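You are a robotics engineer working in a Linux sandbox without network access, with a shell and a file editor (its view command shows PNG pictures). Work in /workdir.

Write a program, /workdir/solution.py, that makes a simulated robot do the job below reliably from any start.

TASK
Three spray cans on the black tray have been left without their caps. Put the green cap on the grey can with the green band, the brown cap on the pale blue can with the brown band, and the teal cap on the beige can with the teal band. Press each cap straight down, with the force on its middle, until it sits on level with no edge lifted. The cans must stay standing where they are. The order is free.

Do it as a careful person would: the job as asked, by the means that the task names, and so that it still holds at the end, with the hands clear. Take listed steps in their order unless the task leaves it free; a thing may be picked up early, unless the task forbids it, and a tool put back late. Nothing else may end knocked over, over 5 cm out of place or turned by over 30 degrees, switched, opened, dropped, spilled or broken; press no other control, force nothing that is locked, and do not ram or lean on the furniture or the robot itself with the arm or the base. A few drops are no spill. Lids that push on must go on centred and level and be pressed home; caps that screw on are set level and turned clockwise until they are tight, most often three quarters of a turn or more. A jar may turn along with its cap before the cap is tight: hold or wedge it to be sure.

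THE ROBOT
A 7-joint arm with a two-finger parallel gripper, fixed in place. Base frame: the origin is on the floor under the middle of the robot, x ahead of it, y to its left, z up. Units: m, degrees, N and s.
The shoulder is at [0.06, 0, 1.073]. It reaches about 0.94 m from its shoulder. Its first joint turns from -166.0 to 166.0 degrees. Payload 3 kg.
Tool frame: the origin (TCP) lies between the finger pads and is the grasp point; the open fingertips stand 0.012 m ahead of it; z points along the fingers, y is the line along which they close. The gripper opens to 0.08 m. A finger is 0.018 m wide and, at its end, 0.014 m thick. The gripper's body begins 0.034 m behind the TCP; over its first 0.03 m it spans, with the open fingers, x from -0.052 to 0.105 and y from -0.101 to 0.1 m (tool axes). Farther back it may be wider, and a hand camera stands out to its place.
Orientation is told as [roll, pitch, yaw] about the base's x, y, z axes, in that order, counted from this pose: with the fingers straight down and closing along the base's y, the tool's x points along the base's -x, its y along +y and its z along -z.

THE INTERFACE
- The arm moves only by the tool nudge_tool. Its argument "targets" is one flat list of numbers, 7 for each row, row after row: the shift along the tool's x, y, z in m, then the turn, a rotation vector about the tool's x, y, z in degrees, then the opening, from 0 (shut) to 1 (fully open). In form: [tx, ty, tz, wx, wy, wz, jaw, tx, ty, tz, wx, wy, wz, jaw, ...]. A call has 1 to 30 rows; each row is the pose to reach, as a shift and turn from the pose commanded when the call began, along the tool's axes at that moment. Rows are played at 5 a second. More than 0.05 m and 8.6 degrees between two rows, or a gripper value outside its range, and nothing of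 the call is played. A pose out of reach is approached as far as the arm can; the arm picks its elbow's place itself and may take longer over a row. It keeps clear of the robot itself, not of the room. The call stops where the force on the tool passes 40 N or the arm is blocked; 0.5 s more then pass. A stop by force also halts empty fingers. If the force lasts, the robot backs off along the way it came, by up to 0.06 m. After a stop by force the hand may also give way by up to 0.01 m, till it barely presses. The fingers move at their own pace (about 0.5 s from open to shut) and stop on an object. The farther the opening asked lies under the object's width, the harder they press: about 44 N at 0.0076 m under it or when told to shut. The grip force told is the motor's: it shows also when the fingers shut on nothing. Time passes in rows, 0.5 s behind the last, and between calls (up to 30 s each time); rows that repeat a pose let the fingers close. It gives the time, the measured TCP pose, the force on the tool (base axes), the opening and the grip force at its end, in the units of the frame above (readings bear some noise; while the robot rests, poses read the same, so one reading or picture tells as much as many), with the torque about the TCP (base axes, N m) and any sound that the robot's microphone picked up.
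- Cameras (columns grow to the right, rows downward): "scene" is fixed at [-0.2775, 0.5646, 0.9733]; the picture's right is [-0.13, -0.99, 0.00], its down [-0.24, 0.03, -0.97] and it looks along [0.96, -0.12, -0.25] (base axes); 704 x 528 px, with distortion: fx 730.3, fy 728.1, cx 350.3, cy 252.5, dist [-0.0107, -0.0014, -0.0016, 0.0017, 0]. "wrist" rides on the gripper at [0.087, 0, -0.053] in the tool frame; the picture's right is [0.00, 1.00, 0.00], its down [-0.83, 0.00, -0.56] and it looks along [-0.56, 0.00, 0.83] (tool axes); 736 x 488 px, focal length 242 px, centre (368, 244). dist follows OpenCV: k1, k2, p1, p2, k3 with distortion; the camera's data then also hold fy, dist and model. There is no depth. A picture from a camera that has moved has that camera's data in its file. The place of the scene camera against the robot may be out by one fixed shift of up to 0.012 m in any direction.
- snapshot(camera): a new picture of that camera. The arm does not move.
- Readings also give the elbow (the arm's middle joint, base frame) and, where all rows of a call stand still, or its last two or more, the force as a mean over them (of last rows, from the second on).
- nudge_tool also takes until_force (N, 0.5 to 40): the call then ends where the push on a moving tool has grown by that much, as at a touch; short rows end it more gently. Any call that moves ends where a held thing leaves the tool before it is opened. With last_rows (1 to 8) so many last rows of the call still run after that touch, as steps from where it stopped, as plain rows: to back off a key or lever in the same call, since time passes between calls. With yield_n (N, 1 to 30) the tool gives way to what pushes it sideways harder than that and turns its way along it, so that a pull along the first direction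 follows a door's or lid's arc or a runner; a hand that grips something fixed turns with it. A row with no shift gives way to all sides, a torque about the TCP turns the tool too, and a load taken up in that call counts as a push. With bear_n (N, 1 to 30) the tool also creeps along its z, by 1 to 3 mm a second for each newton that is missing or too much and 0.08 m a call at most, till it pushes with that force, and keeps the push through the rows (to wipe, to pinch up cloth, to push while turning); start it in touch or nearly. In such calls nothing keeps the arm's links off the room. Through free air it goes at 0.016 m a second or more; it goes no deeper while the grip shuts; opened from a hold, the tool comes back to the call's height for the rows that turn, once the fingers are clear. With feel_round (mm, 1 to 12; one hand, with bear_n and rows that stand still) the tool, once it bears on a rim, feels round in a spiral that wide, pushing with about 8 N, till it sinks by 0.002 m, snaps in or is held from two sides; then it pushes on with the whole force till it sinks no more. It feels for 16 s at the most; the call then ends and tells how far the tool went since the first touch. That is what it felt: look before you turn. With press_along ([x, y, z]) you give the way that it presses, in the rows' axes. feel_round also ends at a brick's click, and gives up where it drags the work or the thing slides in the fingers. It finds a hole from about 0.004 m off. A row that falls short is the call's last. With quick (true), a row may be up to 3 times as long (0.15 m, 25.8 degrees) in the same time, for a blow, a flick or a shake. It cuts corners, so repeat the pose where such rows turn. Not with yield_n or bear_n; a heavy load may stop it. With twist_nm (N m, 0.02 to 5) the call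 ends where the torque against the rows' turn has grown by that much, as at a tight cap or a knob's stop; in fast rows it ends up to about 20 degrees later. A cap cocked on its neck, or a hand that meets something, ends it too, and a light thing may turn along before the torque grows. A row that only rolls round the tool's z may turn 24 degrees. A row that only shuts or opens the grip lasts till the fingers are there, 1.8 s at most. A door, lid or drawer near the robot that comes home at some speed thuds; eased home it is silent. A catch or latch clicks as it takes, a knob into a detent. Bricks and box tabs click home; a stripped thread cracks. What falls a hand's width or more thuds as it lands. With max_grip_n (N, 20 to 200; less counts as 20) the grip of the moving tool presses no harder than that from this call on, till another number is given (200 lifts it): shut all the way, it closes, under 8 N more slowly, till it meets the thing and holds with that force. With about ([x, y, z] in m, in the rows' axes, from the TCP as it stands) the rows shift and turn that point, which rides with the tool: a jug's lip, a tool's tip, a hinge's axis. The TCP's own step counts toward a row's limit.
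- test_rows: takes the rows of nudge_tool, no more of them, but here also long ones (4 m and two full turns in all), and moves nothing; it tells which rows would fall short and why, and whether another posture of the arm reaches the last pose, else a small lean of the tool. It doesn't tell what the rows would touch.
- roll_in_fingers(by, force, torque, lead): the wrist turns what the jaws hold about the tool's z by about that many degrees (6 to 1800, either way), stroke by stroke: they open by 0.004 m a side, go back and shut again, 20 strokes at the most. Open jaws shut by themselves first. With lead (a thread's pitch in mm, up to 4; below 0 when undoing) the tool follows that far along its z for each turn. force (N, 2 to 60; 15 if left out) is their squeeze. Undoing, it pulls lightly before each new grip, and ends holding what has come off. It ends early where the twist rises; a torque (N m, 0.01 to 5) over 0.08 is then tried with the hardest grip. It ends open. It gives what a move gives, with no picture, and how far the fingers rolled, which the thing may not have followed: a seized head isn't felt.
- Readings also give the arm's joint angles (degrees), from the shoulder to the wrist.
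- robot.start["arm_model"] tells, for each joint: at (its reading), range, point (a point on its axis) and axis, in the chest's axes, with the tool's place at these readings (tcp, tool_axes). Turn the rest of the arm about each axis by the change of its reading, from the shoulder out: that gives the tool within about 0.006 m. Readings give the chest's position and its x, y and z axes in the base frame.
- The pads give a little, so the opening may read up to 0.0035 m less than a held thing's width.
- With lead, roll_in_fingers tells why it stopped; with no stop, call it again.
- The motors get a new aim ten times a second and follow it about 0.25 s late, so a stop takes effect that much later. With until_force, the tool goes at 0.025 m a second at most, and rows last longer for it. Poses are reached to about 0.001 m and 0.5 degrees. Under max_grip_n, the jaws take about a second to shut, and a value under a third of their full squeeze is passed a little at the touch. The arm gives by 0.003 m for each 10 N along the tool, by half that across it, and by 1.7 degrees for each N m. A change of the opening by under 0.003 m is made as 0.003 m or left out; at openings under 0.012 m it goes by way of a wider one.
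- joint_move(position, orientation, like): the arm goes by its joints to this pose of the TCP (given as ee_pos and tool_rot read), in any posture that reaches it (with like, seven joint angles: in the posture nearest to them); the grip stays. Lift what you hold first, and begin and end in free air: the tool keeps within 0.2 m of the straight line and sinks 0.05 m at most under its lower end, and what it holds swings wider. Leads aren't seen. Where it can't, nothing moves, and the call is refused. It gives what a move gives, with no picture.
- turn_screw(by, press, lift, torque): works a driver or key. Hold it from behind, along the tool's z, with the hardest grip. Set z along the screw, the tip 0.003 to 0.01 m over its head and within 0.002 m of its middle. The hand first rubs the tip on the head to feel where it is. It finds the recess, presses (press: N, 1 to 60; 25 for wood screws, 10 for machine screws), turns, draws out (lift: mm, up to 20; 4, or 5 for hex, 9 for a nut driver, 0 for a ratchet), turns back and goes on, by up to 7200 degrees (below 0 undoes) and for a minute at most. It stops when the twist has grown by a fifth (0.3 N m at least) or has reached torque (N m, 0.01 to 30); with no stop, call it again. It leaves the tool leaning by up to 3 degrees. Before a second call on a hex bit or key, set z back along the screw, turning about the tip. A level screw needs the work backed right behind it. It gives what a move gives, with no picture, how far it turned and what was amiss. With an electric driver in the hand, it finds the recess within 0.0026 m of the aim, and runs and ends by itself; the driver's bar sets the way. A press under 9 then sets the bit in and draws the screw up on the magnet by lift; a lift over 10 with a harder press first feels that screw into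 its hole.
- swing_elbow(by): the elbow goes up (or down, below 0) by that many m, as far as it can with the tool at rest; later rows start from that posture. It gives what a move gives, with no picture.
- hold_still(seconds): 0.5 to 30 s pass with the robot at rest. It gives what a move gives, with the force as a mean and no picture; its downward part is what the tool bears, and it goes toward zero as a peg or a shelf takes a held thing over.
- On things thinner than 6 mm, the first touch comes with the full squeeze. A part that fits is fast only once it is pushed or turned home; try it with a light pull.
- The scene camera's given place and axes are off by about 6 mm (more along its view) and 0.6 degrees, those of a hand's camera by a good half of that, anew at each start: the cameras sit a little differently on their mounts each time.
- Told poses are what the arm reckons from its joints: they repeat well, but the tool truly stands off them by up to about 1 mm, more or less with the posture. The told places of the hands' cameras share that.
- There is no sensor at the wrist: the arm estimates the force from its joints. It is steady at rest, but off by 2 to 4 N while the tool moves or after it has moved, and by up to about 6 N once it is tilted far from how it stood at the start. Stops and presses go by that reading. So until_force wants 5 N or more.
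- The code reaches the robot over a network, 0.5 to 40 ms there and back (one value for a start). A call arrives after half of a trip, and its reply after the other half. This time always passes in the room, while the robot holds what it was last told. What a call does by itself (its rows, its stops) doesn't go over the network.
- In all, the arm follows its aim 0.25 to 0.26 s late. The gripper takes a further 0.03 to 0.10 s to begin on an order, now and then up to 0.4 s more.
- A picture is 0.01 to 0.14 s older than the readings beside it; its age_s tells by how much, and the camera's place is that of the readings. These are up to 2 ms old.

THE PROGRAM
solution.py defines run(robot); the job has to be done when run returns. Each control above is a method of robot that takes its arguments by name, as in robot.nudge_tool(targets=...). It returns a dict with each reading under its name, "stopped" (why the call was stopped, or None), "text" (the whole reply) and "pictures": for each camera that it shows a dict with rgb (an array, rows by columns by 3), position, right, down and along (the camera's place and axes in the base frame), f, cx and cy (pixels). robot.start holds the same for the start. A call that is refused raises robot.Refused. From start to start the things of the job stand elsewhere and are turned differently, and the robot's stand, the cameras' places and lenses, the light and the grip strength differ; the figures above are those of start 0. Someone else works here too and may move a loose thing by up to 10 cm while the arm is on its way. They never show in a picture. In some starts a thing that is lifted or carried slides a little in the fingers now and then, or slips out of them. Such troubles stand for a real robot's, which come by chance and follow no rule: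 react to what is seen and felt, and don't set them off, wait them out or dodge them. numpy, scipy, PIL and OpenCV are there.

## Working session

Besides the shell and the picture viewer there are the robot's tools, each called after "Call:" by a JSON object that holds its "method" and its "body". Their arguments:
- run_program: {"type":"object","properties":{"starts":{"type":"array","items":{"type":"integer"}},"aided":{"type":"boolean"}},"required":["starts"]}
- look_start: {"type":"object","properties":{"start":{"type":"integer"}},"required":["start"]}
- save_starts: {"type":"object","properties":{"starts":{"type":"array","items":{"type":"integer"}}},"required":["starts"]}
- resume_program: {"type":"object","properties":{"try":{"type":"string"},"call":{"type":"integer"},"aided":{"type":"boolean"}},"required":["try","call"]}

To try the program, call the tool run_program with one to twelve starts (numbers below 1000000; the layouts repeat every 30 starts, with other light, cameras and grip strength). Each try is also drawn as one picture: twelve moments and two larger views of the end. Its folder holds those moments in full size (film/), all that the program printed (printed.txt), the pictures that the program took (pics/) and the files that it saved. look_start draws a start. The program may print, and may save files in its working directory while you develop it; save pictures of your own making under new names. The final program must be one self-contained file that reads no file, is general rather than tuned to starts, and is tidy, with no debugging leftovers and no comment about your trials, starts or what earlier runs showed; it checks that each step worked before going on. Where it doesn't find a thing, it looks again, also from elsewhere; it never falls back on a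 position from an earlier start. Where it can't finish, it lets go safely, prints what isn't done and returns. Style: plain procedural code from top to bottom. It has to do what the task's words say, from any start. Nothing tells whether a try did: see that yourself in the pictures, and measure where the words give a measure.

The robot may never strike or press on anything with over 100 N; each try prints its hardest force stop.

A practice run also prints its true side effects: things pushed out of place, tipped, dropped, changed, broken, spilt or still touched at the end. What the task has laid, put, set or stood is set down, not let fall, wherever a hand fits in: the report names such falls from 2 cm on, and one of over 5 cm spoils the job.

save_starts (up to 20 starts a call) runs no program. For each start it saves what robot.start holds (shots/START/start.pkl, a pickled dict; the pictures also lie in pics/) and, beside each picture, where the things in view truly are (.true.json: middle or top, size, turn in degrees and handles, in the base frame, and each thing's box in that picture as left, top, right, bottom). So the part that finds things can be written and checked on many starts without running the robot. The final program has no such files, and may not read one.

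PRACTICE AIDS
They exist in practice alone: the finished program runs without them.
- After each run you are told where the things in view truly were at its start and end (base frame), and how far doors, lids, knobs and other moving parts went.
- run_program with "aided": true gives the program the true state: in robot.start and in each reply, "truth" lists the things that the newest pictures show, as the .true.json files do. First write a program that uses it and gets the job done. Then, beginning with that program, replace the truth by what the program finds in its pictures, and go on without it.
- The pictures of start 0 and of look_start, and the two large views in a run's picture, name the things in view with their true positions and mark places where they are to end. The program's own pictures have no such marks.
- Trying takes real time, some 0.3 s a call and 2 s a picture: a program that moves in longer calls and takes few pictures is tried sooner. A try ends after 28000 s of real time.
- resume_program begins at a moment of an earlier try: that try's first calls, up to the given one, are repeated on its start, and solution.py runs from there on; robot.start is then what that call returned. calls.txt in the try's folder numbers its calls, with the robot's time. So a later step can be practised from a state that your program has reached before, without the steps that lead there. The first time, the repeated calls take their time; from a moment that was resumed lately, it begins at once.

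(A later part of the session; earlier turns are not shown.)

Call:
{"method": "run_program", "body": {"starts": [110,111,112,113,114,115,116,117,118,119,161,198]}}

```text
start 110: the program ran to its end; ended at 272 s after 173 calls; force stops 0; side effects: none; picture: runs/034_start110/film.png
truly, at the start (base frame, m): foot spray can middle [0.279, 0.678, 0.649], turned 65.0 degrees; sheen spray can middle [0.465, 0.536, 0.644], turned 115.0 degrees; dry shampoo can middle [0.311, 0.568, 0.643], turned -107.0 degrees
truly, at the end (base frame, m): foot spray can middle [0.28, 0.679, 0.649], turned 65.0 degrees; sheen spray can middle [0.466, 0.536, 0.644], turned 115.0 degrees; dry shampoo can middle [0.311, 0.568, 0.643], turned -107.0 degrees; sheen spray can cap middle [0.466, 0.536, 0.735], turned 45.0 degrees; dry shampoo can cap middle [0.311, 0.568, 0.729], turned 44.0 degrees; foam cleanser bottle pump middle [0.517, 0.721, 0.731], slid to -0.0 (shut 0.0, open 0.014); body oil spray spray button middle [0.581, 0.722, 0.764], slid to -0.0 (shut 0.0, open 0.005); leave-in spray spray button middle [0.629, 0.694, 0.759], slid to -0.0 (shut 0.0, open 0.005); sun lotion bottle flip lid middle [0.479, 0.764, 0.747], turned to -0.0 degrees (shut 0.0, open 150.0); foot spray can cap middle [0.28, 0.679, 0.745], turned 96.0 degrees; setting spray can cap middle [0.434, 0.797, 0.719], turned 5.0 degrees; foam cleanser bottle middle [0.52, 0.721, 0.634], turned -85.0 degrees; body oil spray middle [0.581, 0.722, 0.658], turned 35.0 degrees; leave-in spray middle [0.629, 0.694, 0.656], turned -115.0 degrees; sun lotion bottle middle [0.479, 0.764, 0.654], turned -5.0 degrees; toothbrush middle [0.284, 0.728, 0.664], turned 12.0 degrees
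truly, parts that move: sheen spray can button slides from 0 (shut) to 3 (open) mm: -0 at the start, -0 to -0 on the way, -0 at the end; dry shampoo can button slides from 0 (shut) to 3 (open) mm: -0 at the start, -0 to -0 on the way, -0 at the end; foot spray can button slides from 0 (shut) to 3 (open) mm: -0 at the start, -0 to -0 on the way, -0 at the end; face mist bottle spray button slides from 0 (shut) to 5 (open) mm: -0 at the start, -0 to -0 on the way, -0 at the end; sun lotion bottle flip lid turns from 0 (shut) to 150 (open) degrees: -0 at the start, -0 to -0 on the way, -0 at the end; foam cleanser bottle pump slides from 0 (shut) to 14 (open) mm: -0 at the start, -0 to -0 on the way, -0 at the end; body oil spray spray button slides from 0 (shut) to 5 (open) mm: -0 at the start, -0 to -0 on the way, -0 at the end; leave-in spray spray button slides from 0 (shut) to 5 (open) mm: -0 at the start, -0 to -0 on the way, -0 at the end

start 111: the program ran to its end; ended at 436 s after 245 calls; force stops 0; side effects: none; picture: runs/034_start111/film.png
truly, at the start (base frame, m): foot spray can middle [0.314, 0.643, 0.649], turned 65.0 degrees; sheen spray can middle [0.438, 0.481, 0.644], turned -2.0 degrees; dry shampoo can middle [0.346, 0.528, 0.643], turned 92.0 degrees; dry shampoo can button middle [0.346, 0.528, 0.727], slid to -0.0 (shut 0.0, open 0.003); foot spray can button middle [0.314, 0.643, 0.74], slid to -0.0 (shut 0.0, open 0.003); basin tap lever middle [-0.248, 0.79, 0.914], turned to -0.0 degrees (shut 0.0, open 26.0); basin tap heat collar middle [-0.244, 0.8, 0.889], turned to 0.0 degrees (shut -45.0, open 45.0); rinsing cup middle [-0.327, 0.711, 0.868], turned 45.0 degrees
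truly, at the end (base frame, m): foot spray can middle [0.314, 0.643, 0.649], turned 65.0 degrees; sheen spray can middle [0.438, 0.48, 0.644], turned -2.0 degrees; dry shampoo can middle [0.346, 0.528, 0.643], turned 92.0 degrees; sheen spray can cap middle [0.438, 0.48, 0.735], turned 46.0 degrees; dry shampoo can cap middle [0.346, 0.528, 0.729], turned 45.0 degrees; foot spray can cap middle [0.314, 0.643, 0.745], turned -45.0 degrees; foam cleanser bottle pump middle [0.552, 0.686, 0.731], slid to -0.0 (shut 0.0, open 0.014); sun lotion bottle flip lid middle [0.514, 0.729, 0.747], turned to -0.0 degrees (shut 0.0, open 150.0); body oil spray spray button middle [0.617, 0.686, 0.764], slid to -0.0 (shut 0.0, open 0.005); leave-in spray spray button middle [0.664, 0.659, 0.759], slid to -0.0 (shut 0.0, open 0.005); toothbrush middle [0.319, 0.692, 0.664], turned 12.0 degrees; setting spray can cap middle [0.469, 0.761, 0.719], turned 5.0 degrees; toothbrush middle [0.339, 0.716, 0.664], turned 85.0 degrees; foam cleanser bottle middle [0.555, 0.686, 0.634], turned -85.0 degrees; sun lotion bottle middle [0.514, 0.729, 0.654], turned -5.0 degrees; face mist bottle spray button middle [0.366, 0.783, 0.724], slid to -0.0 (shut 0.0, open 0.005)
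truly, parts that move: dry shampoo can button slides from 0 (shut) to 3 (open) mm: -0 at the start, -0 to -0 on the way, -0 at the end; foot spray can button slides from 0 (shut) to 3 (open) mm: -0 at the start, -0 to -0 on the way, -0 at the end; basin tap lever turns from 0 (shut) to 26 (open) degrees: -0 at the start, -0 to -0 on the way, -0 at the end; basin tap heat collar turns from -45 (shut) to 45 (open) degrees: 0 at the start, 0 to 0 on the way, 0 at the end; sheen spray can button slides from 0 (shut) to 3 (open) mm: -0 at the start, -0 to -0 on the way, -0 at the end; face mist bottle spray button slides from 0 (shut) to 5 (open) mm: -0 at the start, -0 to -0 on the way, -0 at the end; sun lotion bottle flip lid turns from 0 (shut) to 150 (open) degrees: -0 at the start, -0 to -0 on the way, -0 at the end; foam cleanser bottle pump slides from 0 (shut) to 14 (open) mm: -0 at the start, -0 to -0 on the way, -0 at the end
Looking again: stopped in row 6: the held thing left the tool; the commanded pose is now the measured one
Looking again: stopped in row 6: the held thing left the tool; the commanded pose is now the measured one

start 112: the program ran to its end; ended at 250 s after 158 calls; force stops 0; side effects: none; picture: runs/034_start112/film.png
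truly, at the start (base frame, m): foot spray can middle [0.338, 0.594, 0.649], turned -166.0 degrees; sheen spray can middle [0.412, 0.387, 0.644], turned 171.0 degrees; dry shampoo can middle [0.348, 0.477, 0.643], turned -2.0 degrees; foot spray can button middle [0.338, 0.594, 0.74], slid to -0.0 (shut 0.0, open 0.003); dry shampoo can button middle [0.348, 0.477, 0.727], slid to -0.0 (shut 0.0, open 0.003); sheen spray can button middle [0.412, 0.387, 0.73], slid to -0.0 (shut 0.0, open 0.003); toothbrush middle [0.282, 0.656, 0.664], turned 12.0 degrees; toothbrush middle [0.252, 0.669, 0.664], turned -60.0 degrees; toothbrush middle [0.304, 0.681, 0.664], turned 85.0 degrees; toothbrush middle [0.255, 0.701, 0.664], turned -131.0 degrees; face mist bottle spray button middle [0.331, 0.747, 0.724], slid to -0.0 (shut 0.0, open 0.005); toothbrush middle [0.287, 0.709, 0.664], turned 157.0 degrees; dental floss box middle [0.192, 0.59, 0.583], turned 47.0 degrees; sun lotion bottle flip lid middle [0.479, 0.694, 0.747], turned to -0.0 degrees (shut 0.0, open 150.0); setting spray can cap middle [0.434, 0.726, 0.719], turned 5.0 degrees; toothbrush mug middle [0.276, 0.683, 0.622], turned 45.0 degrees
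truly, at the end (base frame, m): foot spray can middle [0.338, 0.594, 0.649], turned -166.0 degrees; sheen spray can middle [0.412, 0.387, 0.645], turned 171.0 degrees; dry shampoo can middle [0.348, 0.477, 0.643], turned -2.0 degrees; sheen spray can cap middle [0.412, 0.387, 0.735], turned 45.0 degrees; dry shampoo can cap middle [0.348, 0.477, 0.729], turned 70.0 degrees; foot spray can cap middle [0.338, 0.594, 0.745], turned 44.0 degrees; foam cleanser bottle pump middle [0.517, 0.65, 0.731], slid to -0.0 (shut 0.0, open 0.014); sun lotion bottle flip lid middle [0.479, 0.694, 0.747], turned to -0.0 degrees (shut 0.0, open 150.0); toothbrush middle [0.304, 0.681, 0.664], turned 85.0 degrees; foam cleanser bottle middle [0.52, 0.651, 0.634], turned -85.0 degrees; setting spray can cap middle [0.434, 0.726, 0.719], turned 5.0 degrees; toothbrush middle [0.252, 0.669, 0.664], turned -60.0 degrees; body oil spray middle [0.581, 0.651, 0.658], turned 35.0 degrees; sun lotion bottle middle [0.479, 0.694, 0.654], turned -5.0 degrees; leave-in spray middle [0.629, 0.624, 0.656], turned -115.0 degrees; coffee scrub tube middle [0.383, 0.715, 0.663], turned 80.0 degrees
truly, parts that move: foot spray can button slides from 0 (shut) to 3 (open) mm: -0 at the start, -0 to -0 on the way, -0 at the end; dry shampoo can button slides from 0 (shut) to 3 (open) mm: -0 at the start, -0 to -0 on the way, -0 at the end; sheen spray can button slides from 0 (shut) to 3 (open) mm: -0 at the start, -0 to -0 on the way, -0 at the end; face mist bottle spray button slides from 0 (shut) to 5 (open) mm: -0 at the start, -0 to -0 on the way, -0 at the end; sun lotion bottle flip lid turns from 0 (shut) to 150 (open) degrees: -0 at the start, -0 to -0 on the way, -0 at the end; foam cleanser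 bottle pump slides from 0 (shut) to 14 (open) mm: -0 at the start, -0 to -0 on the way, -0 at the end; body oil spray spray button slides from 0 (shut) to 5 (open) mm: -0 at the start, -0 to -0 on the way, -0 at the end; leave-in spray spray button slides from 0 (shut) to 5 (open) mm: -0 at the start, -0 to -0 on the way, -0 at the end

start 113: the program ran to its end; ended at 530 s after 289 calls; force stops 0; side effects: none; picture: runs/034_start113/film.png
truly, at the start (base frame, m): foot spray can middle [0.709, 0.181, 0.649], turned 169.0 degrees; sheen spray can middle [0.693, 0.014, 0.644], turned -69.0 degrees; dry shampoo can middle [0.682, 0.1, 0.643], turned -111.0 degrees; sheen spray can button middle [0.693, 0.014, 0.73], slid to -0.0 (shut 0.0, open 0.003); dry shampoo can button middle [0.682, 0.1, 0.727], slid to -0.0 (shut 0.0, open 0.003); foot spray can button middle [0.709, 0.181, 0.74], slid to -0.0 (shut 0.0, open 0.003)
truly, at the end (base frame, m): foot spray can middle [0.709, 0.181, 0.649], turned 169.0 degrees; sheen spray can middle [0.693, 0.014, 0.644], turned -69.0 degrees; dry shampoo can middle [0.681, 0.099, 0.643], turned -111.0 degrees; foot spray can cap middle [0.709, 0.181, 0.745], turned -38.0 degrees; dry shampoo can cap middle [0.681, 0.099, 0.729], turned 0.0 degrees; sheen spray can cap middle [0.693, 0.014, 0.735], turned 0.0 degrees; toothbrush middle [0.764, 0.264, 0.664], turned -33.0 degrees; toothbrush middle [0.751, 0.295, 0.664], turned -105.0 degrees; toothbrush middle [0.796, 0.266, 0.664], turned 40.0 degrees; face mist bottle spray button middle [0.862, 0.295, 0.724], slid to -0.0 (shut 0.0, open 0.005); toothbrush middle [0.776, 0.316, 0.664], turned -176.0 degrees; toothbrush middle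 [0.804, 0.298, 0.664], turned 112.0 degrees; sun lotion bottle flip lid middle [0.929, 0.152, 0.747], turned to -0.0 degrees (shut 0.0, open 150.0); setting spray can cap middle [0.92, 0.206, 0.719], turned -40.0 degrees; foam cleanser bottle pump middle [0.925, 0.095, 0.731], slid to -0.0 (shut 0.0, open 0.014); coffee scrub tube middle [0.877, 0.235, 0.663], turned 35.0 degrees
truly, parts that move: sheen spray can button slides from 0 (shut) to 3 (open) mm: -0 at the start, -0 to -0 on the way, -0 at the end; dry shampoo can button slides from 0 (shut) to 3 (open) mm: -0 at the start, -0 to -0 on the way, -0 at the end; foot spray can button slides from 0 (shut) to 3 (open) mm: -0 at the start, -0 to -0 on the way, -0 at the end; basin tap lever turns from 0 (shut) to 26 (open) degrees: -0 at the start, -0 to -0 on the way, -0 at the end; basin tap heat collar turns from -45 (shut) to 45 (open) degrees: 0 at the start, 0 to 0 on the way, 0 at the end; sun lotion bottle flip lid turns from 0 (shut) to 150 (open) degrees: -0 at the start, -0 to -0 on the way, -0 at the end; face mist bottle spray button slides from 0 (shut) to 5 (open) mm: -0 at the start, -0 to -0 on the way, -0 at the end; foam cleanser bottle pump slides from 0 (shut) to 14 (open) mm: -0 at the start, -0 to -0 on the way, -0 at the end
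Looking again: stopped in row 8: the held thing left the tool; the commanded pose is now the measured one
Looking again: stopped in row 6: the held thing left the tool; the commanded pose is now the measured one
Looking again: stopped in row 4: the held thing left the tool; the commanded pose is now the measured one

start 114: the program ran to its end; ended at 257 s after 160 calls; force stops 0; side effects: none; picture: runs/034_start114/film.png
truly, at the start (base frame, m): foot spray can middle [0.279, 0.608, 0.649], turned 65.0 degrees; sheen spray can middle [0.397, 0.405, 0.644], turned 47.0 degrees; dry shampoo can middle [0.327, 0.535, 0.643], turned -134.0 degrees; sheen spray can button middle [0.397, 0.405, 0.73], slid to -0.0 (shut 0.0, open 0.003); dry shampoo can button middle [0.327, 0.535, 0.727], slid to -0.0 (shut 0.0, open 0.003); foot spray can button middle [0.279, 0.608, 0.74], slid to -0.0 (shut 0.0, open 0.003); toothbrush middle [0.282, 0.656, 0.664], turned 12.0 degrees; toothbrush middle [0.252, 0.669, 0.664], turned -60.0 degrees; dental floss box middle [0.192, 0.59, 0.583], turned 47.0 degrees; toothbrush middle [0.304, 0.681, 0.664], turned 85.0 degrees; toothbrush middle [0.255, 0.701, 0.664], turned -131.0 degrees; dry shampoo can cap middle [0.428, 0.541, 0.588], turned 45.0 degrees; toothbrush middle [0.287, 0.709, 0.664], turned 157.0 degrees; face mist bottle spray button middle [0.331, 0.747, 0.724], slid to -0.0 (shut 0.0, open 0.005); toothbrush mug middle [0.276, 0.683, 0.622], turned 45.0 degrees; sun lotion bottle flip lid middle [0.479, 0.694, 0.747], turned to -0.0 degrees (shut 0.0, open 150.0)
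truly, at the end (base frame, m): foot spray can middle [0.279, 0.608, 0.649], turned 65.0 degrees; sheen spray can middle [0.399, 0.406, 0.644], turned 46.0 degrees; dry shampoo can middle [0.328, 0.534, 0.643], turned -134.0 degrees; sheen spray can cap middle [0.399, 0.406, 0.735], turned 34.0 degrees; dry shampoo can cap middle [0.328, 0.534, 0.729], turned 16.0 degrees; foot spray can cap middle [0.279, 0.608, 0.745], turned 44.0 degrees; foam cleanser bottle pump middle [0.517, 0.65, 0.731], slid to -0.0 (shut 0.0, open 0.014); sun lotion bottle flip lid middle [0.479, 0.694, 0.747], turned to -0.0 degrees (shut 0.0, open 150.0); body oil spray spray button middle [0.581, 0.651, 0.764], slid to -0.0 (shut 0.0, open 0.005); leave-in spray spray button middle [0.629, 0.624, 0.759], slid to -0.0 (shut 0.0, open 0.005); toothbrush middle [0.304, 0.681, 0.664], turned 85.0 degrees; setting spray can cap middle [0.434, 0.726, 0.719], turned 5.0 degrees; foam cleanser bottle middle [0.52, 0.651, 0.634], turned -85.0 degrees; sun lotion bottle middle [0.479, 0.694, 0.654], turned -5.0 degrees; body oil spray middle [0.581, 0.651, 0.658], turned 35.0 degrees; toothbrush middle [0.287, 0.709, 0.664], turned 157.0 degrees
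truly, parts that move: sheen spray can button slides from 0 (shut) to 3 (open) mm: -0 at the start, -0 to -0 on the way, -0 at the end; dry shampoo can button slides from 0 (shut) to 3 (open) mm: -0 at the start, -0 to -0 on the way, -0 at the end; foot spray can button slides from 0 (shut) to 3 (open) mm: -0 at the start, -0 to -0 on the way, -0 at the end; face mist bottle spray button slides from 0 (shut) to 5 (open) mm: -0 at the start, -0 to -0 on the way, -0 at the end; sun lotion bottle flip lid turns from 0 (shut) to 150 (open) degrees: -0 at the start, -0 to -0 on the way, -0 at the end; foam cleanser bottle pump slides from 0 (shut) to 14 (open) mm: -0 at the start, -0 to -0 on the way, -0 at the end; body oil spray spray button slides from 0 (shut) to 5 (open) mm: -0 at the start, -0 to -0 on the way, -0 at the end; leave-in spray spray button slides from 0 (shut) to 5 (open) mm: -0 at the start, -0 to -0 on the way, -0 at the end

start 115: the program ran to its end; ended at 256 s after 158 calls; force stops 0; side effects: none; picture: runs/034_start115/film.png
truly, at the start (base frame, m): foot spray can middle [0.397, 0.6, 0.649], turned -101.0 degrees; sheen spray can middle [0.477, 0.392, 0.644], turned 35.0 degrees; dry shampoo can middle [0.431, 0.492, 0.643], turned 176.0 degrees; dry shampoo can button middle [0.431, 0.492, 0.727], slid to -0.0 (shut 0.0, open 0.003); foot spray can button middle [0.397, 0.6, 0.74], slid to -0.0 (shut 0.0, open 0.003); sheen spray can button middle [0.477, 0.392, 0.73], slid to -0.0 (shut 0.0, open 0.003); toothbrush middle [0.353, 0.656, 0.664], turned 12.0 degrees; toothbrush middle [0.323, 0.669, 0.664], turned -60.0 degrees; toothbrush middle [0.375, 0.681, 0.664], turned 85.0 degrees; toothbrush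 middle [0.326, 0.701, 0.664], turned -131.0 degrees; toothbrush middle [0.357, 0.709, 0.664], turned 157.0 degrees; face mist bottle spray button middle [0.401, 0.747, 0.724], slid to -0.0 (shut 0.0, open 0.005); dental floss box middle [0.262, 0.59, 0.583], turned 47.0 degrees; sun lotion bottle flip lid middle [0.549, 0.694, 0.747], turned to -0.0 degrees (shut 0.0, open 150.0); setting spray can cap middle [0.505, 0.726, 0.719], turned 5.0 degrees; toothbrush mug middle [0.347, 0.683, 0.622], turned 45.0 degrees
truly, at the end (base frame, m): foot spray can middle [0.397, 0.601, 0.649], turned -101.0 degrees; sheen spray can middle [0.477, 0.392, 0.644], turned 35.0 degrees; dry shampoo can middle [0.432, 0.492, 0.643], turned 176.0 degrees; sheen spray can cap middle [0.477, 0.392, 0.735], turned 44.0 degrees; dry shampoo can cap middle [0.432, 0.492, 0.729], turned 45.0 degrees; foot spray can cap middle [0.397, 0.601, 0.745], turned 75.0 degrees; foam cleanser bottle pump middle [0.587, 0.65, 0.731], slid to -0.0 (shut 0.0, open 0.014); body oil spray spray button middle [0.652, 0.651, 0.764], slid to -0.0 (shut 0.0, open 0.005); sun lotion bottle flip lid middle [0.549, 0.694, 0.747], turned to -0.0 degrees (shut 0.0, open 150.0); leave-in spray spray button middle [0.699, 0.624, 0.759], slid to -0.0 (shut 0.0, open 0.005); toothbrush middle [0.353, 0.656, 0.664], turned 12.0 degrees; toothbrush middle [0.375, 0.681, 0.664], turned 85.0 degrees; setting spray can cap middle [0.505, 0.726, 0.719], turned 5.0 degrees; foam cleanser bottle middle [0.59, 0.651, 0.634], turned -85.0 degrees; toothbrush middle [0.323, 0.669, 0.664], turned -60.0 degrees; sun lotion bottle middle [0.549, 0.694, 0.654], turned -5.0 degrees
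truly, parts that move: dry shampoo can button slides from 0 (shut) to 3 (open) mm: -0 at the start, -0 to -0 on the way, -0 at the end; foot spray can button slides from 0 (shut) to 3 (open) mm: -0 at the start, -0 to -0 on the way, -0 at the end; sheen spray can button slides from 0 (shut) to 3 (open) mm: -0 at the start, -0 to -0 on the way, -0 at the end; face mist bottle spray button slides from 0 (shut) to 5 (open) mm: -0 at the start, -0 to -0 on the way, -0 at the end; sun lotion bottle flip lid turns from 0 (shut) to 150 (open) degrees: -0 at the start, -0 to -0 on the way, -0 at the end; foam cleanser bottle pump slides from 0 (shut) to 14 (open) mm: -0 at the start, -0 to -0 on the way, -0 at the end; body oil spray spray button slides from 0 (shut) to 5 (open) mm: -0 at the start, -0 to -0 on the way, -0 at the end; leave-in spray spray button slides from 0 (shut) to 5 (open) mm: -0 at the start, -0 to -0 on the way, -0 at the end

start 116: the program ran to its end; ended at 269 s after 165 calls; force stops 0; side effects: none; picture: runs/034_start116/film.png
truly, at the start (base frame, m): foot spray can middle [0.655, 0.182, 0.649], turned -172.0 degrees; sheen spray can middle [0.648, 0.005, 0.644], turned 12.0 degrees; dry shampoo can middle [0.559, 0.099, 0.643], turned 21.0 degrees; dry shampoo can button middle [0.559, 0.099, 0.727], slid to -0.0 (shut 0.0, open 0.003); sheen spray can button middle [0.648, 0.005, 0.73], slid to -0.0 (shut 0.0, open 0.003); foot spray can button middle [0.655, 0.182, 0.74], slid to -0.0 (shut 0.0, open 0.003); foam cleanser bottle pump middle [0.825, 0.095, 0.731], slid to -0.0 (shut 0.0, open 0.014); dry shampoo can cap middle [0.685, 0.08, 0.588], turned 0.0 degrees; body oil spray spray button middle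 [0.871, 0.049, 0.764], slid to -0.0 (shut 0.0, open 0.005); sun lotion bottle flip lid middle [0.829, 0.152, 0.747], turned to -0.0 degrees (shut 0.0, open 150.0); leave-in spray spray button middle [0.886, -0.003, 0.759], slid to -0.0 (shut 0.0, open 0.005)
truly, at the end (base frame, m): foot spray can middle [0.655, 0.182, 0.649], turned -172.0 degrees; sheen spray can middle [0.648, 0.005, 0.644], turned 12.0 degrees; dry shampoo can middle [0.559, 0.099, 0.643], turned 21.0 degrees; sheen spray can cap middle [0.648, 0.005, 0.735], turned -1.0 degrees; dry shampoo can cap middle [0.559, 0.099, 0.729], turned -1.0 degrees; foot spray can cap middle [0.655, 0.182, 0.745], turned 5.0 degrees; foam cleanser bottle pump middle [0.825, 0.095, 0.731], slid to -0.0 (shut 0.0, open 0.014); body oil spray spray button middle [0.871, 0.049, 0.764], slid to -0.0 (shut 0.0, open 0.005); leave-in spray spray button middle [0.886, -0.003, 0.759], slid to -0.0 (shut 0.0, open 0.005); sun lotion bottle flip lid middle [0.829, 0.152, 0.747], turned to -0.0 degrees (shut 0.0, open 150.0); setting spray can cap middle [0.82, 0.206, 0.719], turned -40.0 degrees; foam cleanser bottle middle [0.827, 0.093, 0.634], turned -130.0 degrees; body oil spray middle [0.871, 0.049, 0.658], turned -10.0 degrees; sun lotion bottle middle [0.829, 0.152, 0.654], turned -50.0 degrees; leave-in spray middle [0.886, -0.003, 0.656], turned -160.0 degrees; toothbrush middle [0.664, 0.264, 0.664], turned -33.0 degrees
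truly, parts that move: dry shampoo can button slides from 0 (shut) to 3 (open) mm: -0 at the start, -0 to -0 on the way, -0 at the end; sheen spray can button slides from 0 (shut) to 3 (open) mm: -0 at the start, -0 to -0 on the way, -0 at the end; foot spray can button slides from 0 (shut) to 3 (open) mm: -0 at the start, -0 to -0 on the way, -0 at the end; foam cleanser bottle pump slides from 0 (shut) to 14 (open) mm: -0 at the start, -0 to -0 on the way, -0 at the end; body oil spray spray button slides from 0 (shut) to 5 (open) mm: -0 at the start, -0 to -0 on the way, -0 at the end; sun lotion bottle flip lid turns from 0 (shut) to 150 (open) degrees: -0 at the start, -0 to -0 on the way, -0 at the end; leave-in spray spray button slides from 0 (shut) to 5 (open) mm: -0 at the start, -0 to -0 on the way, -0 at the end; face mist bottle spray button slides from 0 (shut) to 5 (open) mm: -0 at the start, -0 to -0 on the way, -0 at the end

start 117: the program ran to its end; ended at 261 s after 161 calls; force stops 0; side effects: none; picture: runs/034_start117/film.png
truly, at the start (base frame, m): foot spray can middle [0.328, 0.599, 0.649], turned 81.0 degrees; sheen spray can middle [0.413, 0.447, 0.644], turned -53.0 degrees; dry shampoo can middle [0.369, 0.52, 0.643], turned -89.0 degrees; sheen spray can button middle [0.413, 0.447, 0.73], slid to -0.0 (shut 0.0, open 0.003)
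truly, at the end (base frame, m): foot spray can middle [0.328, 0.599, 0.649], turned 81.0 degrees; sheen spray can middle [0.413, 0.447, 0.645], turned -53.0 degrees; dry shampoo can middle [0.37, 0.52, 0.643], turned -89.0 degrees; sheen spray can cap middle [0.413, 0.447, 0.735], turned 45.0 degrees; dry shampoo can cap middle [0.37, 0.52, 0.729], turned 45.0 degrees; foot spray can cap middle [0.328, 0.599, 0.745], turned 44.0 degrees; foam cleanser bottle pump middle [0.552, 0.686, 0.731], slid to -0.0 (shut 0.0, open 0.014); sun lotion bottle flip lid middle [0.514, 0.729, 0.747], turned to -0.0 degrees (shut 0.0, open 150.0); body oil spray spray button middle [0.617, 0.686, 0.764], slid to -0.0 (shut 0.0, open 0.005); toothbrush middle [0.339, 0.716, 0.664], turned 85.0 degrees; toothbrush middle [0.287, 0.705, 0.664], turned -60.0 degrees; leave-in spray spray button middle [0.664, 0.659, 0.759], slid to -0.0 (shut 0.0, open 0.005); setting spray can cap middle [0.47, 0.761, 0.719], turned 5.0 degrees; foam cleanser bottle middle [0.555, 0.686, 0.634], turned -85.0 degrees; toothbrush middle [0.322, 0.744, 0.664], turned 157.0 degrees; toothbrush middle [0.291, 0.736, 0.664], turned -131.0 degrees
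truly, parts that move: sheen spray can button slides from 0 (shut) to 3 (open) mm: -0 at the start, -0 to -0 on the way, -0 at the end; dry shampoo can button slides from 0 (shut) to 3 (open) mm: -0 at the start, -0 to -0 on the way, -0 at the end; foot spray can button slides from 0 (shut) to 3 (open) mm: -0 at the start, -0 to -0 on the way, -0 at the end; face mist bottle spray button slides from 0 (shut) to 5 (open) mm: -0 at the start, -0 to -0 on the way, -0 at the end; sun lotion bottle flip lid turns from 0 (shut) to 150 (open) degrees: -0 at the start, -0 to -0 on the way, -0 at the end; foam cleanser bottle pump slides from 0 (shut) to 14 (open) mm: -0 at the start, -0 to -0 on the way, -0 at the end; body oil spray spray button slides from 0 (shut) to 5 (open) mm: -0 at the start, -0 to -0 on the way, -0 at the end; leave-in spray spray button slides from 0 (shut) to 5 (open) mm: -0 at the start, -0 to -0 on the way, -0 at the end

start 118: the program ran to its end; ended at 498 s after 271 calls; force stops 0; side effects: none; picture: runs/034_start118/film.png
truly, at the start (base frame, m): foot spray can middle [0.334, 0.528, 0.649], turned -170.0 degrees; sheen spray can middle [0.533, 0.454, 0.644], turned -68.0 degrees; dry shampoo can middle [0.421, 0.486, 0.643], turned 3.0 degrees; foot spray can button middle [0.334, 0.528, 0.74], slid to -0.0 (shut 0.0, open 0.003); dry shampoo can button middle [0.421, 0.486, 0.727], slid to -0.0 (shut 0.0, open 0.003); dental floss box middle [0.262, 0.59, 0.583], turned 47.0 degrees; sheen spray can button middle [0.533, 0.454, 0.73], slid to -0.0 (shut 0.0, open 0.003); toothbrush middle [0.323, 0.669, 0.664], turned -60.0 degrees; toothbrush middle [0.353, 0.656, 0.664], turned 12.0 degrees; toothbrush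 middle [0.326, 0.701, 0.664], turned -131.0 degrees; toothbrush middle [0.375, 0.681, 0.664], turned 85.0 degrees; toothbrush middle [0.357, 0.709, 0.664], turned 157.0 degrees; toothbrush mug middle [0.347, 0.683, 0.622], turned 45.0 degrees; dry shampoo can cap middle [0.499, 0.541, 0.588], turned 45.0 degrees; face mist bottle spray button middle [0.401, 0.747, 0.724], slid to -0.0 (shut 0.0, open 0.005)
truly, at the end (base frame, m): foot spray can middle [0.334, 0.528, 0.649], turned -170.0 degrees; sheen spray can middle [0.533, 0.454, 0.644], turned -68.0 degrees; dry shampoo can middle [0.422, 0.487, 0.643], turned 3.0 degrees; sheen spray can cap middle [0.533, 0.454, 0.735], turned 45.0 degrees; dry shampoo can cap middle [0.422, 0.487, 0.729], turned 45.0 degrees; foot spray can cap middle [0.334, 0.528, 0.745], turned 49.0 degrees; foam cleanser bottle pump middle [0.587, 0.65, 0.731], slid to -0.0 (shut 0.0, open 0.014); body oil spray spray button middle [0.652, 0.651, 0.764], slid to -0.0 (shut 0.0, open 0.005); leave-in spray spray button middle [0.699, 0.624, 0.759], slid to -0.0 (shut 0.0, open 0.005); sun lotion bottle flip lid middle [0.549, 0.694, 0.747], turned to -0.0 degrees (shut 0.0, open 150.0); setting spray can cap middle [0.505, 0.726, 0.719], turned 5.0 degrees; foam cleanser bottle middle [0.59, 0.651, 0.634], turned -85.0 degrees; body oil spray middle [0.652, 0.651, 0.658], turned 35.0 degrees; leave-in spray middle [0.699, 0.624, 0.656], turned -115.0 degrees; sun lotion bottle middle [0.549, 0.694, 0.654], turned -5.0 degrees; toothbrush middle [0.353, 0.656, 0.664], turned 12.0 degrees
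truly, parts that move: foot spray can button slides from 0 (shut) to 3 (open) mm: -0 at the start, -0 to -0 on the way, -0 at the end; dry shampoo can button slides from 0 (shut) to 3 (open) mm: -0 at the start, -0 to -0 on the way, -0 at the end; sheen spray can button slides from 0 (shut) to 3 (open) mm: -0 at the start, -0 to -0 on the way, -0 at the end; face mist bottle spray button slides from 0 (shut) to 5 (open) mm: -0 at the start, -0 to -0 on the way, -0 at the end; sun lotion bottle flip lid turns from 0 (shut) to 150 (open) degrees: -0 at the start, -0 to -0 on the way, -0 at the end; foam cleanser bottle pump slides from 0 (shut) to 14 (open) mm: -0 at the start, -0 to -0 on the way, -0 at the end; body oil spray spray button slides from 0 (shut) to 5 (open) mm: -0 at the start, -0 to -0 on the way, -0 at the end; leave-in spray spray button slides from 0 (shut) to 5 (open) mm: -0 at the start, -0 to -0 on the way, -0 at the end
Looking again: stopped in row 4: the held thing left the tool; the commanded pose is now the measured one
Looking again: stopped in row 7: the held thing left the tool; the commanded pose is now the measured one
Looking again: stopped in row 9: the held thing left the tool; the commanded pose is now the measured one

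start 119: the program ran to its end; ended at 357 s after 202 calls; force stops 0; side effects: none; picture: runs/034_start119/film.png
truly, at the start (base frame, m): foot spray can middle [0.375, 0.689, 0.649], turned 13.0 degrees; sheen spray can middle [0.449, 0.527, 0.644], turned 145.0 degrees; dry shampoo can middle [0.341, 0.612, 0.643], turned -20.0 degrees; sheen spray can button middle [0.449, 0.527, 0.73], slid to -0.0 (shut 0.0, open 0.003); dry shampoo can button middle [0.341, 0.612, 0.727], slid to -0.0 (shut 0.0, open 0.003); foot spray can button middle [0.375, 0.689, 0.74], slid to -0.0 (shut 0.0, open 0.003)
truly, at the end (base frame, m): foot spray can middle [0.377, 0.689, 0.649], turned 13.0 degrees; sheen spray can middle [0.449, 0.527, 0.644], turned 145.0 degrees; dry shampoo can middle [0.343, 0.611, 0.643], turned -19.0 degrees; sheen spray can cap middle [0.449, 0.527, 0.735], turned 47.0 degrees; dry shampoo can cap middle [0.343, 0.611, 0.729], turned 52.0 degrees; foot spray can cap middle [0.377, 0.689, 0.745], turned 47.0 degrees; foam cleanser bottle pump middle [0.552, 0.756, 0.731], slid to -0.0 (shut 0.0, open 0.014); body oil spray spray button middle [0.617, 0.757, 0.764], slid to -0.0 (shut 0.0, open 0.005); sun lotion bottle flip lid middle [0.514, 0.8, 0.747], turned to -0.0 degrees (shut 0.0, open 150.0); leave-in spray spray button middle [0.664, 0.73, 0.759], slid to -0.0 (shut 0.0, open 0.005); toothbrush middle [0.318, 0.762, 0.664], turned 12.0 degrees; setting spray can cap middle [0.469, 0.832, 0.719], turned 5.0 degrees; toothbrush middle [0.339, 0.787, 0.664], turned 85.0 degrees; foam cleanser bottle middle [0.555, 0.757, 0.634], turned -85.0 degrees; sun lotion bottle middle [0.514, 0.8, 0.654], turned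 -5.0 degrees; toothbrush middle [0.287, 0.775, 0.664], turned -60.0 degrees
truly, parts that move: sheen spray can button slides from 0 (shut) to 3 (open) mm: -0 at the start, -0 to -0 on the way, -0 at the end; dry shampoo can button slides from 0 (shut) to 3 (open) mm: -0 at the start, -0 to -0 on the way, -0 at the end; foot spray can button slides from 0 (shut) to 3 (open) mm: -0 at the start, -0 to -0 on the way, -0 at the end; face mist bottle spray button slides from 0 (shut) to 5 (open) mm: -0 at the start, -0 to -0 on the way, -0 at the end; sun lotion bottle flip lid turns from 0 (shut) to 150 (open) degrees: -0 at the start, -0 to -0 on the way, -0 at the end; foam cleanser bottle pump slides from 0 (shut) to 14 (open) mm: -0 at the start, -0 to -0 on the way, -0 at the end; body oil spray spray button slides from 0 (shut) to 5 (open) mm: -0 at the start, -0 to -0 on the way, -0 at the end; leave-in spray spray button slides from 0 (shut) to 5 (open) mm: -0 at the start, -0 to -0 on the way, -0 at the end

start 161: the program ran to its end; ended at 327 s after 204 calls; force stops 0; side effects: none; picture: runs/034_start161/film.png
truly, at the start (base frame, m): foot spray can middle [0.386, 0.658, 0.649], turned -20.0 degrees; sheen spray can middle [0.508, 0.484, 0.644], turned -34.0 degrees; dry shampoo can middle [0.394, 0.548, 0.643], turned 87.0 degrees; sheen spray can button middle [0.508, 0.484, 0.73], slid to -0.0 (shut 0.0, open 0.003); dry shampoo can button middle [0.394, 0.548, 0.727], slid to -0.0 (shut 0.0, open 0.003)
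truly, at the end (base frame, m): foot spray can middle [0.385, 0.658, 0.649], turned -20.0 degrees; sheen spray can middle [0.508, 0.484, 0.644], turned -34.0 degrees; dry shampoo can middle [0.393, 0.548, 0.643], turned 87.0 degrees; sheen spray can cap middle [0.508, 0.484, 0.735], turned 44.0 degrees; dry shampoo can cap middle [0.393, 0.548, 0.729], turned 45.0 degrees; foot spray can cap middle [0.385, 0.658, 0.745], turned 45.0 degrees; foam cleanser bottle pump middle [0.588, 0.721, 0.731], slid to -0.0 (shut 0.0, open 0.014); body oil spray spray button middle [0.652, 0.722, 0.764], slid to -0.0 (shut 0.0, open 0.005); leave-in spray spray button middle [0.699, 0.694, 0.759], slid to -0.0 (shut 0.0, open 0.005); sun lotion bottle flip lid middle [0.549, 0.764, 0.747], turned to -0.0 degrees (shut 0.0, open 150.0); foam cleanser bottle middle [0.59, 0.721, 0.634], turned -85.0 degrees; setting spray can cap middle [0.505, 0.797, 0.719], turned 5.0 degrees; body oil spray middle [0.652, 0.722, 0.658], turned 35.0 degrees; leave-in spray middle [0.699, 0.694, 0.656], turned -115.0 degrees; toothbrush middle [0.375, 0.751, 0.664], turned 85.0 degrees; sun lotion bottle middle [0.549, 0.764, 0.654], turned -5.0 degrees
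truly, parts that move: sheen spray can button slides from 0 (shut) to 3 (open) mm: -0 at the start, -0 to -0 on the way, -0 at the end; dry shampoo can button slides from 0 (shut) to 3 (open) mm: -0 at the start, -0 to -0 on the way, -0 at the end; foot spray can button slides from 0 (shut) to 3 (open) mm: -0 at the start, -0 to -0 on the way, -0 at the end; sun lotion bottle flip lid turns from 0 (shut) to 150 (open) degrees: -0 at the start, -0 to -0 on the way, -0 at the end; face mist bottle spray button slides from 0 (shut) to 5 (open) mm: -0 at the start, -0 to -0 on the way, -0 at the end; foam cleanser bottle pump slides from 0 (shut) to 14 (open) mm: -0 at the start, -0 to -0 on the way, -0 at the end; body oil spray spray button slides from 0 (shut) to 5 (open) mm: -0 at the start, -0 to -0 on the way, -0 at the end; leave-in spray spray button slides from 0 (shut) to 5 (open) mm: -0 at the start, -0 to -0 on the way, -0 at the end

start 198: the program ran to its end; ended at 1154 s after 581 calls; force stops 0; side effects: none; picture: runs/034_start198/film.png
truly, at the start (base frame, m): foot spray can middle [0.386, 0.61, 0.649], turned -126.0 degrees; sheen spray can middle [0.59, 0.498, 0.644], turned 173.0 degrees; dry shampoo can middle [0.465, 0.541, 0.643], turned -113.0 degrees; foot spray can button middle [0.386, 0.61, 0.74], slid to -0.0 (shut 0.0, open 0.003); basin tap lever middle [-0.177, 0.791, 0.914], turned to -0.0 degrees (shut 0.0, open 26.0); dry shampoo can button middle [0.465, 0.541, 0.727], slid to -0.0 (shut 0.0, open 0.003); rinsing cup middle [-0.256, 0.711, 0.868], turned 45.0 degrees; dental floss box middle [0.298, 0.626, 0.583], turned 47.0 degrees; toothbrush middle [0.358, 0.705, 0.664], turned -60.0 degrees
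truly, at the end (base frame, m): foot spray can middle [0.386, 0.61, 0.649], turned -126.0 degrees; sheen spray can middle [0.59, 0.498, 0.644], turned 173.0 degrees; dry shampoo can middle [0.465, 0.541, 0.643], turned -113.0 degrees; foot spray can cap middle [0.386, 0.61, 0.745], turned 39.0 degrees; dry shampoo can cap middle [0.465, 0.541, 0.729], turned 45.0 degrees; toothbrush middle [0.388, 0.691, 0.664], turned 12.0 degrees; toothbrush middle [0.358, 0.705, 0.664], turned -60.0 degrees; toothbrush middle [0.41, 0.716, 0.664], turned 85.0 degrees; face mist bottle spray button middle [0.437, 0.783, 0.724], slid to -0.0 (shut 0.0, open 0.005); toothbrush middle [0.361, 0.736, 0.664], turned -131.0 degrees; toothbrush middle [0.393, 0.744, 0.664], turned 157.0 degrees; setting spray can cap middle [0.54, 0.761, 0.719], turned 5.0 degrees; sun lotion bottle flip lid middle [0.585, 0.729, 0.747], turned to -0.0 degrees (shut 0.0, open 150.0); sheen spray can cap middle [0.59, 0.498, 0.735], turned 49.0 degrees; toothbrush mug middle [0.382, 0.718, 0.622], turned 45.0 degrees; coffee scrub tube middle [0.489, 0.75, 0.663], turned 80.0 degrees
truly, parts that move: foot spray can button slides from 0 (shut) to 3 (open) mm: -0 at the start, -0 to -0 on the way, -0 at the end; basin tap lever turns from 0 (shut) to 26 (open) degrees: -0 at the start, -0 to -0 on the way, -0 at the end; dry shampoo can button slides from 0 (shut) to 3 (open) mm: -0 at the start, -0 to -0 on the way, -0 at the end; sheen spray can button slides from 0 (shut) to 3 (open) mm: -0 at the start, -0 to -0 on the way, -0 at the end; sun lotion bottle flip lid turns from 0 (shut) to 150 (open) degrees: -0 at the start, -0 to -0 on the way, -0 at the end; foam cleanser bottle pump slides from 0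 (shut) to 14 (open) mm: -0 at the start, -0 to -0 on the way, -0 at the end; face mist bottle spray button slides from 0 (shut) to 5 (open) mm: -0 at the start, -0 to -0 on the way, -0 at the end; body oil spray spray button slides from 0 (shut) to 5 (open) mm: -0 at the start, -0 to -0 on the way, -0 at the end
Looking again: stopped in row 5: the held thing left the tool; the commanded pose is now the measured one
Looking again: the finger did not meet the brown cap
Looking again: stopped in row 9: the held thing left the tool; the commanded pose is now the measured one
Looking again: stopped in row 9: the held thing left the tool; the commanded pose is now the measured one
```

```bash
cd /workdir && md5sum solution.py dev/final_v2.py && python -m py_compile solution.py && wc -l solution.py && grep -nE "open\(|pickle|np\.load|imread|imwrite|truth|\.save\(" solution.py; ls -d runs/034* ; ls runs/034*198* | head -20; cat runs/034*198*/printed.txt
```

```text
b3a21f1f7bd89932f86af0349a6c05cb  solution.py
b3a21f1f7bd89932f86af0349a6c05cb  dev/final_v2.py
1468 solution.py
runs/034_start110
runs/034_start111
runs/034_start112
runs/034_start113
runs/034_start114
runs/034_start115
runs/034_start116
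runs/034_start117
runs/034_start118
runs/034_start119
runs/034_start161
runs/034_start198
calls.txt
film
film.png
pics
printed.txt
solution.py
Looking again: stopped in row 5: the held thing left the tool; the commanded pose is now the measured one
Looking again: the finger did not meet the brown cap
Looking again: stopped in row 9: the held thing left the tool; the commanded pose is now the measured one
Looking again: stopped in row 9: the held thing left the tool; the commanded pose is now the measured one
```

View /workdir/runs/034_start198/film.png

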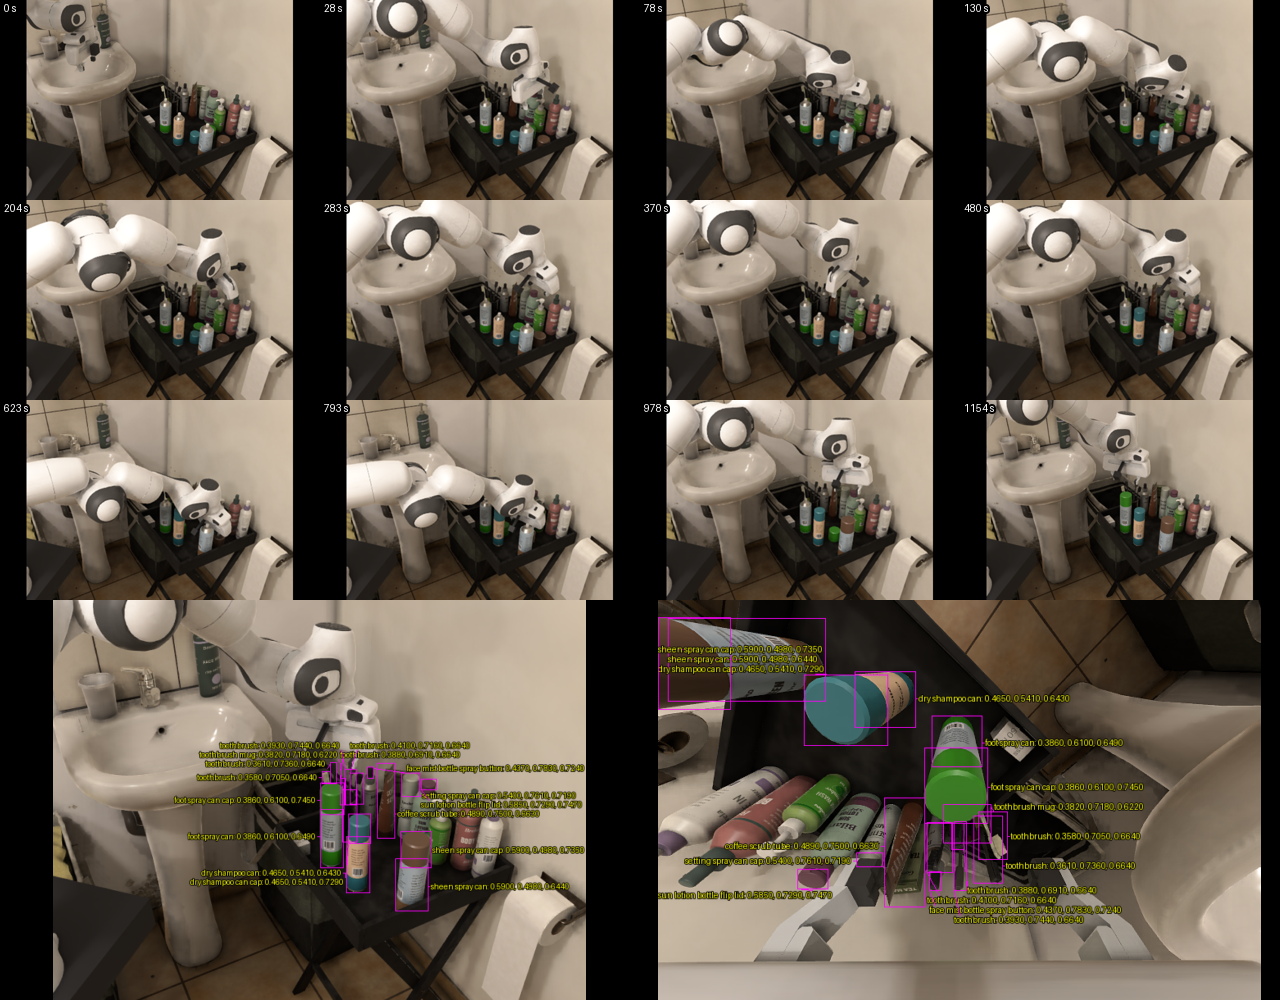

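```bash
cd /workdir && for d in runs/034_*; do echo "== $d $(md5sum < $d/solution.py)"; cat $d/printed.txt; done; grep -nE "#" solution.py | head -60
```

```text
== runs/034_start110 b3a21f1f7bd89932f86af0349a6c05cb  -
== runs/034_start111 b3a21f1f7bd89932f86af0349a6c05cb  -
Looking again: stopped in row 6: the held thing left the tool; the commanded pose is now the measured one
Looking again: stopped in row 6: the held thing left the tool; the commanded pose is now the measured one
== runs/034_start112 b3a21f1f7bd89932f86af0349a6c05cb  -
== runs/034_start113 b3a21f1f7bd89932f86af0349a6c05cb  -
Looking again: stopped in row 8: the held thing left the tool; the commanded pose is now the measured one
Looking again: stopped in row 6: the held thing left the tool; the commanded pose is now the measured one
Looking again: stopped in row 4: the held thing left the tool; the commanded pose is now the measured one
== runs/034_start114 b3a21f1f7bd89932f86af0349a6c05cb  -
== runs/034_start115 b3a21f1f7bd89932f86af0349a6c05cb  -
== runs/034_start116 b3a21f1f7bd89932f86af0349a6c05cb  -
== runs/034_start117 b3a21f1f7bd89932f86af0349a6c05cb  -
== runs/034_start118 b3a21f1f7bd89932f86af0349a6c05cb  -
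Looking again: stopped in row 4: the held thing left the tool; the commanded pose is now the measured one
Looking again: stopped in row 7: the held thing left the tool; the commanded pose is now the measured one
Looking again: stopped in row 9: the held thing left the tool; the commanded pose is now the measured one
== runs/034_start119 b3a21f1f7bd89932f86af0349a6c05cb  -
== runs/034_start161 b3a21f1f7bd89932f86af0349a6c05cb  -
== runs/034_start198 b3a21f1f7bd89932f86af0349a6c05cb  -
Looking again: stopped in row 5: the held thing left the tool; the commanded pose is now the measured one
Looking again: the finger did not meet the brown cap
Looking again: stopped in row 9: the held thing left the tool; the commanded pose is now the measured one
Looking again: stopped in row 9: the held thing left the tool; the commanded pose is now the measured one
22:# Caps and cans, by the colour of the cap: their common radius, the cap's height and the
23:# height of the can's shoulder.
31:# Steps that enclose a can's dome and button: shares of its radius, and heights over its shoulder.
35:# The tray: half its outer depth and width, and its rim.
41:# The robot.
49:# The room between the arm and the things around it: the least, a fair and an ample one.
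51:# The jaws' play around a cap, and the range of a grip: yaw from the bearing, pitch, roll, the forearm's
52:# slant, and the pads' offset and depth.
55:# The range of a touch: the same up to the slant, then the opening, whose sign tells which finger.
58:# Where the camera looks from: back and left from the tray's middle, yaw from its bearing, and pitch.
64:# How often in a row the work is begun anew without a further cap getting on.
69:# What is known so far. Of the caps, scene.caps are still to be taken, scene.loose lie on their cans
70:# unpressed, and scene.held is in the hand, told in the tool's axes.
82:# ---------------------------------------------------------------- geometry of the robot
142:# The left finger, from its pad's middle, and the hand, from the TCP, in the tool's axes.
158:# The wrist and the forearm's end, from the wrist's middle; y is the sixth joint's axis.
232:# ---------------------------------------------------------------- moving
280:# ---------------------------------------------------------------- pictures
373:# ---------------------------------------------------------------- finding the tray
402:# ---------------------------------------------------------------- finding caps and cans
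458:# ---------------------------------------------------------------- measuring by edges
559:# ---------------------------------------------------------------- mapping the other things
615:    # Mirrors and thin dark things show only as a busy patch; they count as tall.
620:    # Nothing is measured outside: the arm keeps above the rim, more so at the sides, and off the back.
674:# ---------------------------------------------------------------- planning
780:    # The values are yaw, pitch, roll, the forearm's slant and the place on the tray.
861:    # After the touch come the stroke's heading and length, and how far the finger is ahead and aside of the middle.
939:# ---------------------------------------------------------------- a close look at a cap
958:    # There have to be edges at the two sides, and at the three circles where a face of theirs is seen.
979:    # The wall and the near end have to be plain and of the cap's colour; the end may also mirror a lamp.
1062:# ---------------------------------------------------------------- surveying
1208:# ---------------------------------------------------------------- taking a cap
1282:# ---------------------------------------------------------------- putting a cap on
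1332:    # The cap passes the things next to the can on the side that has the most room.
1410:# ---------------------------------------------------------------- the job
```

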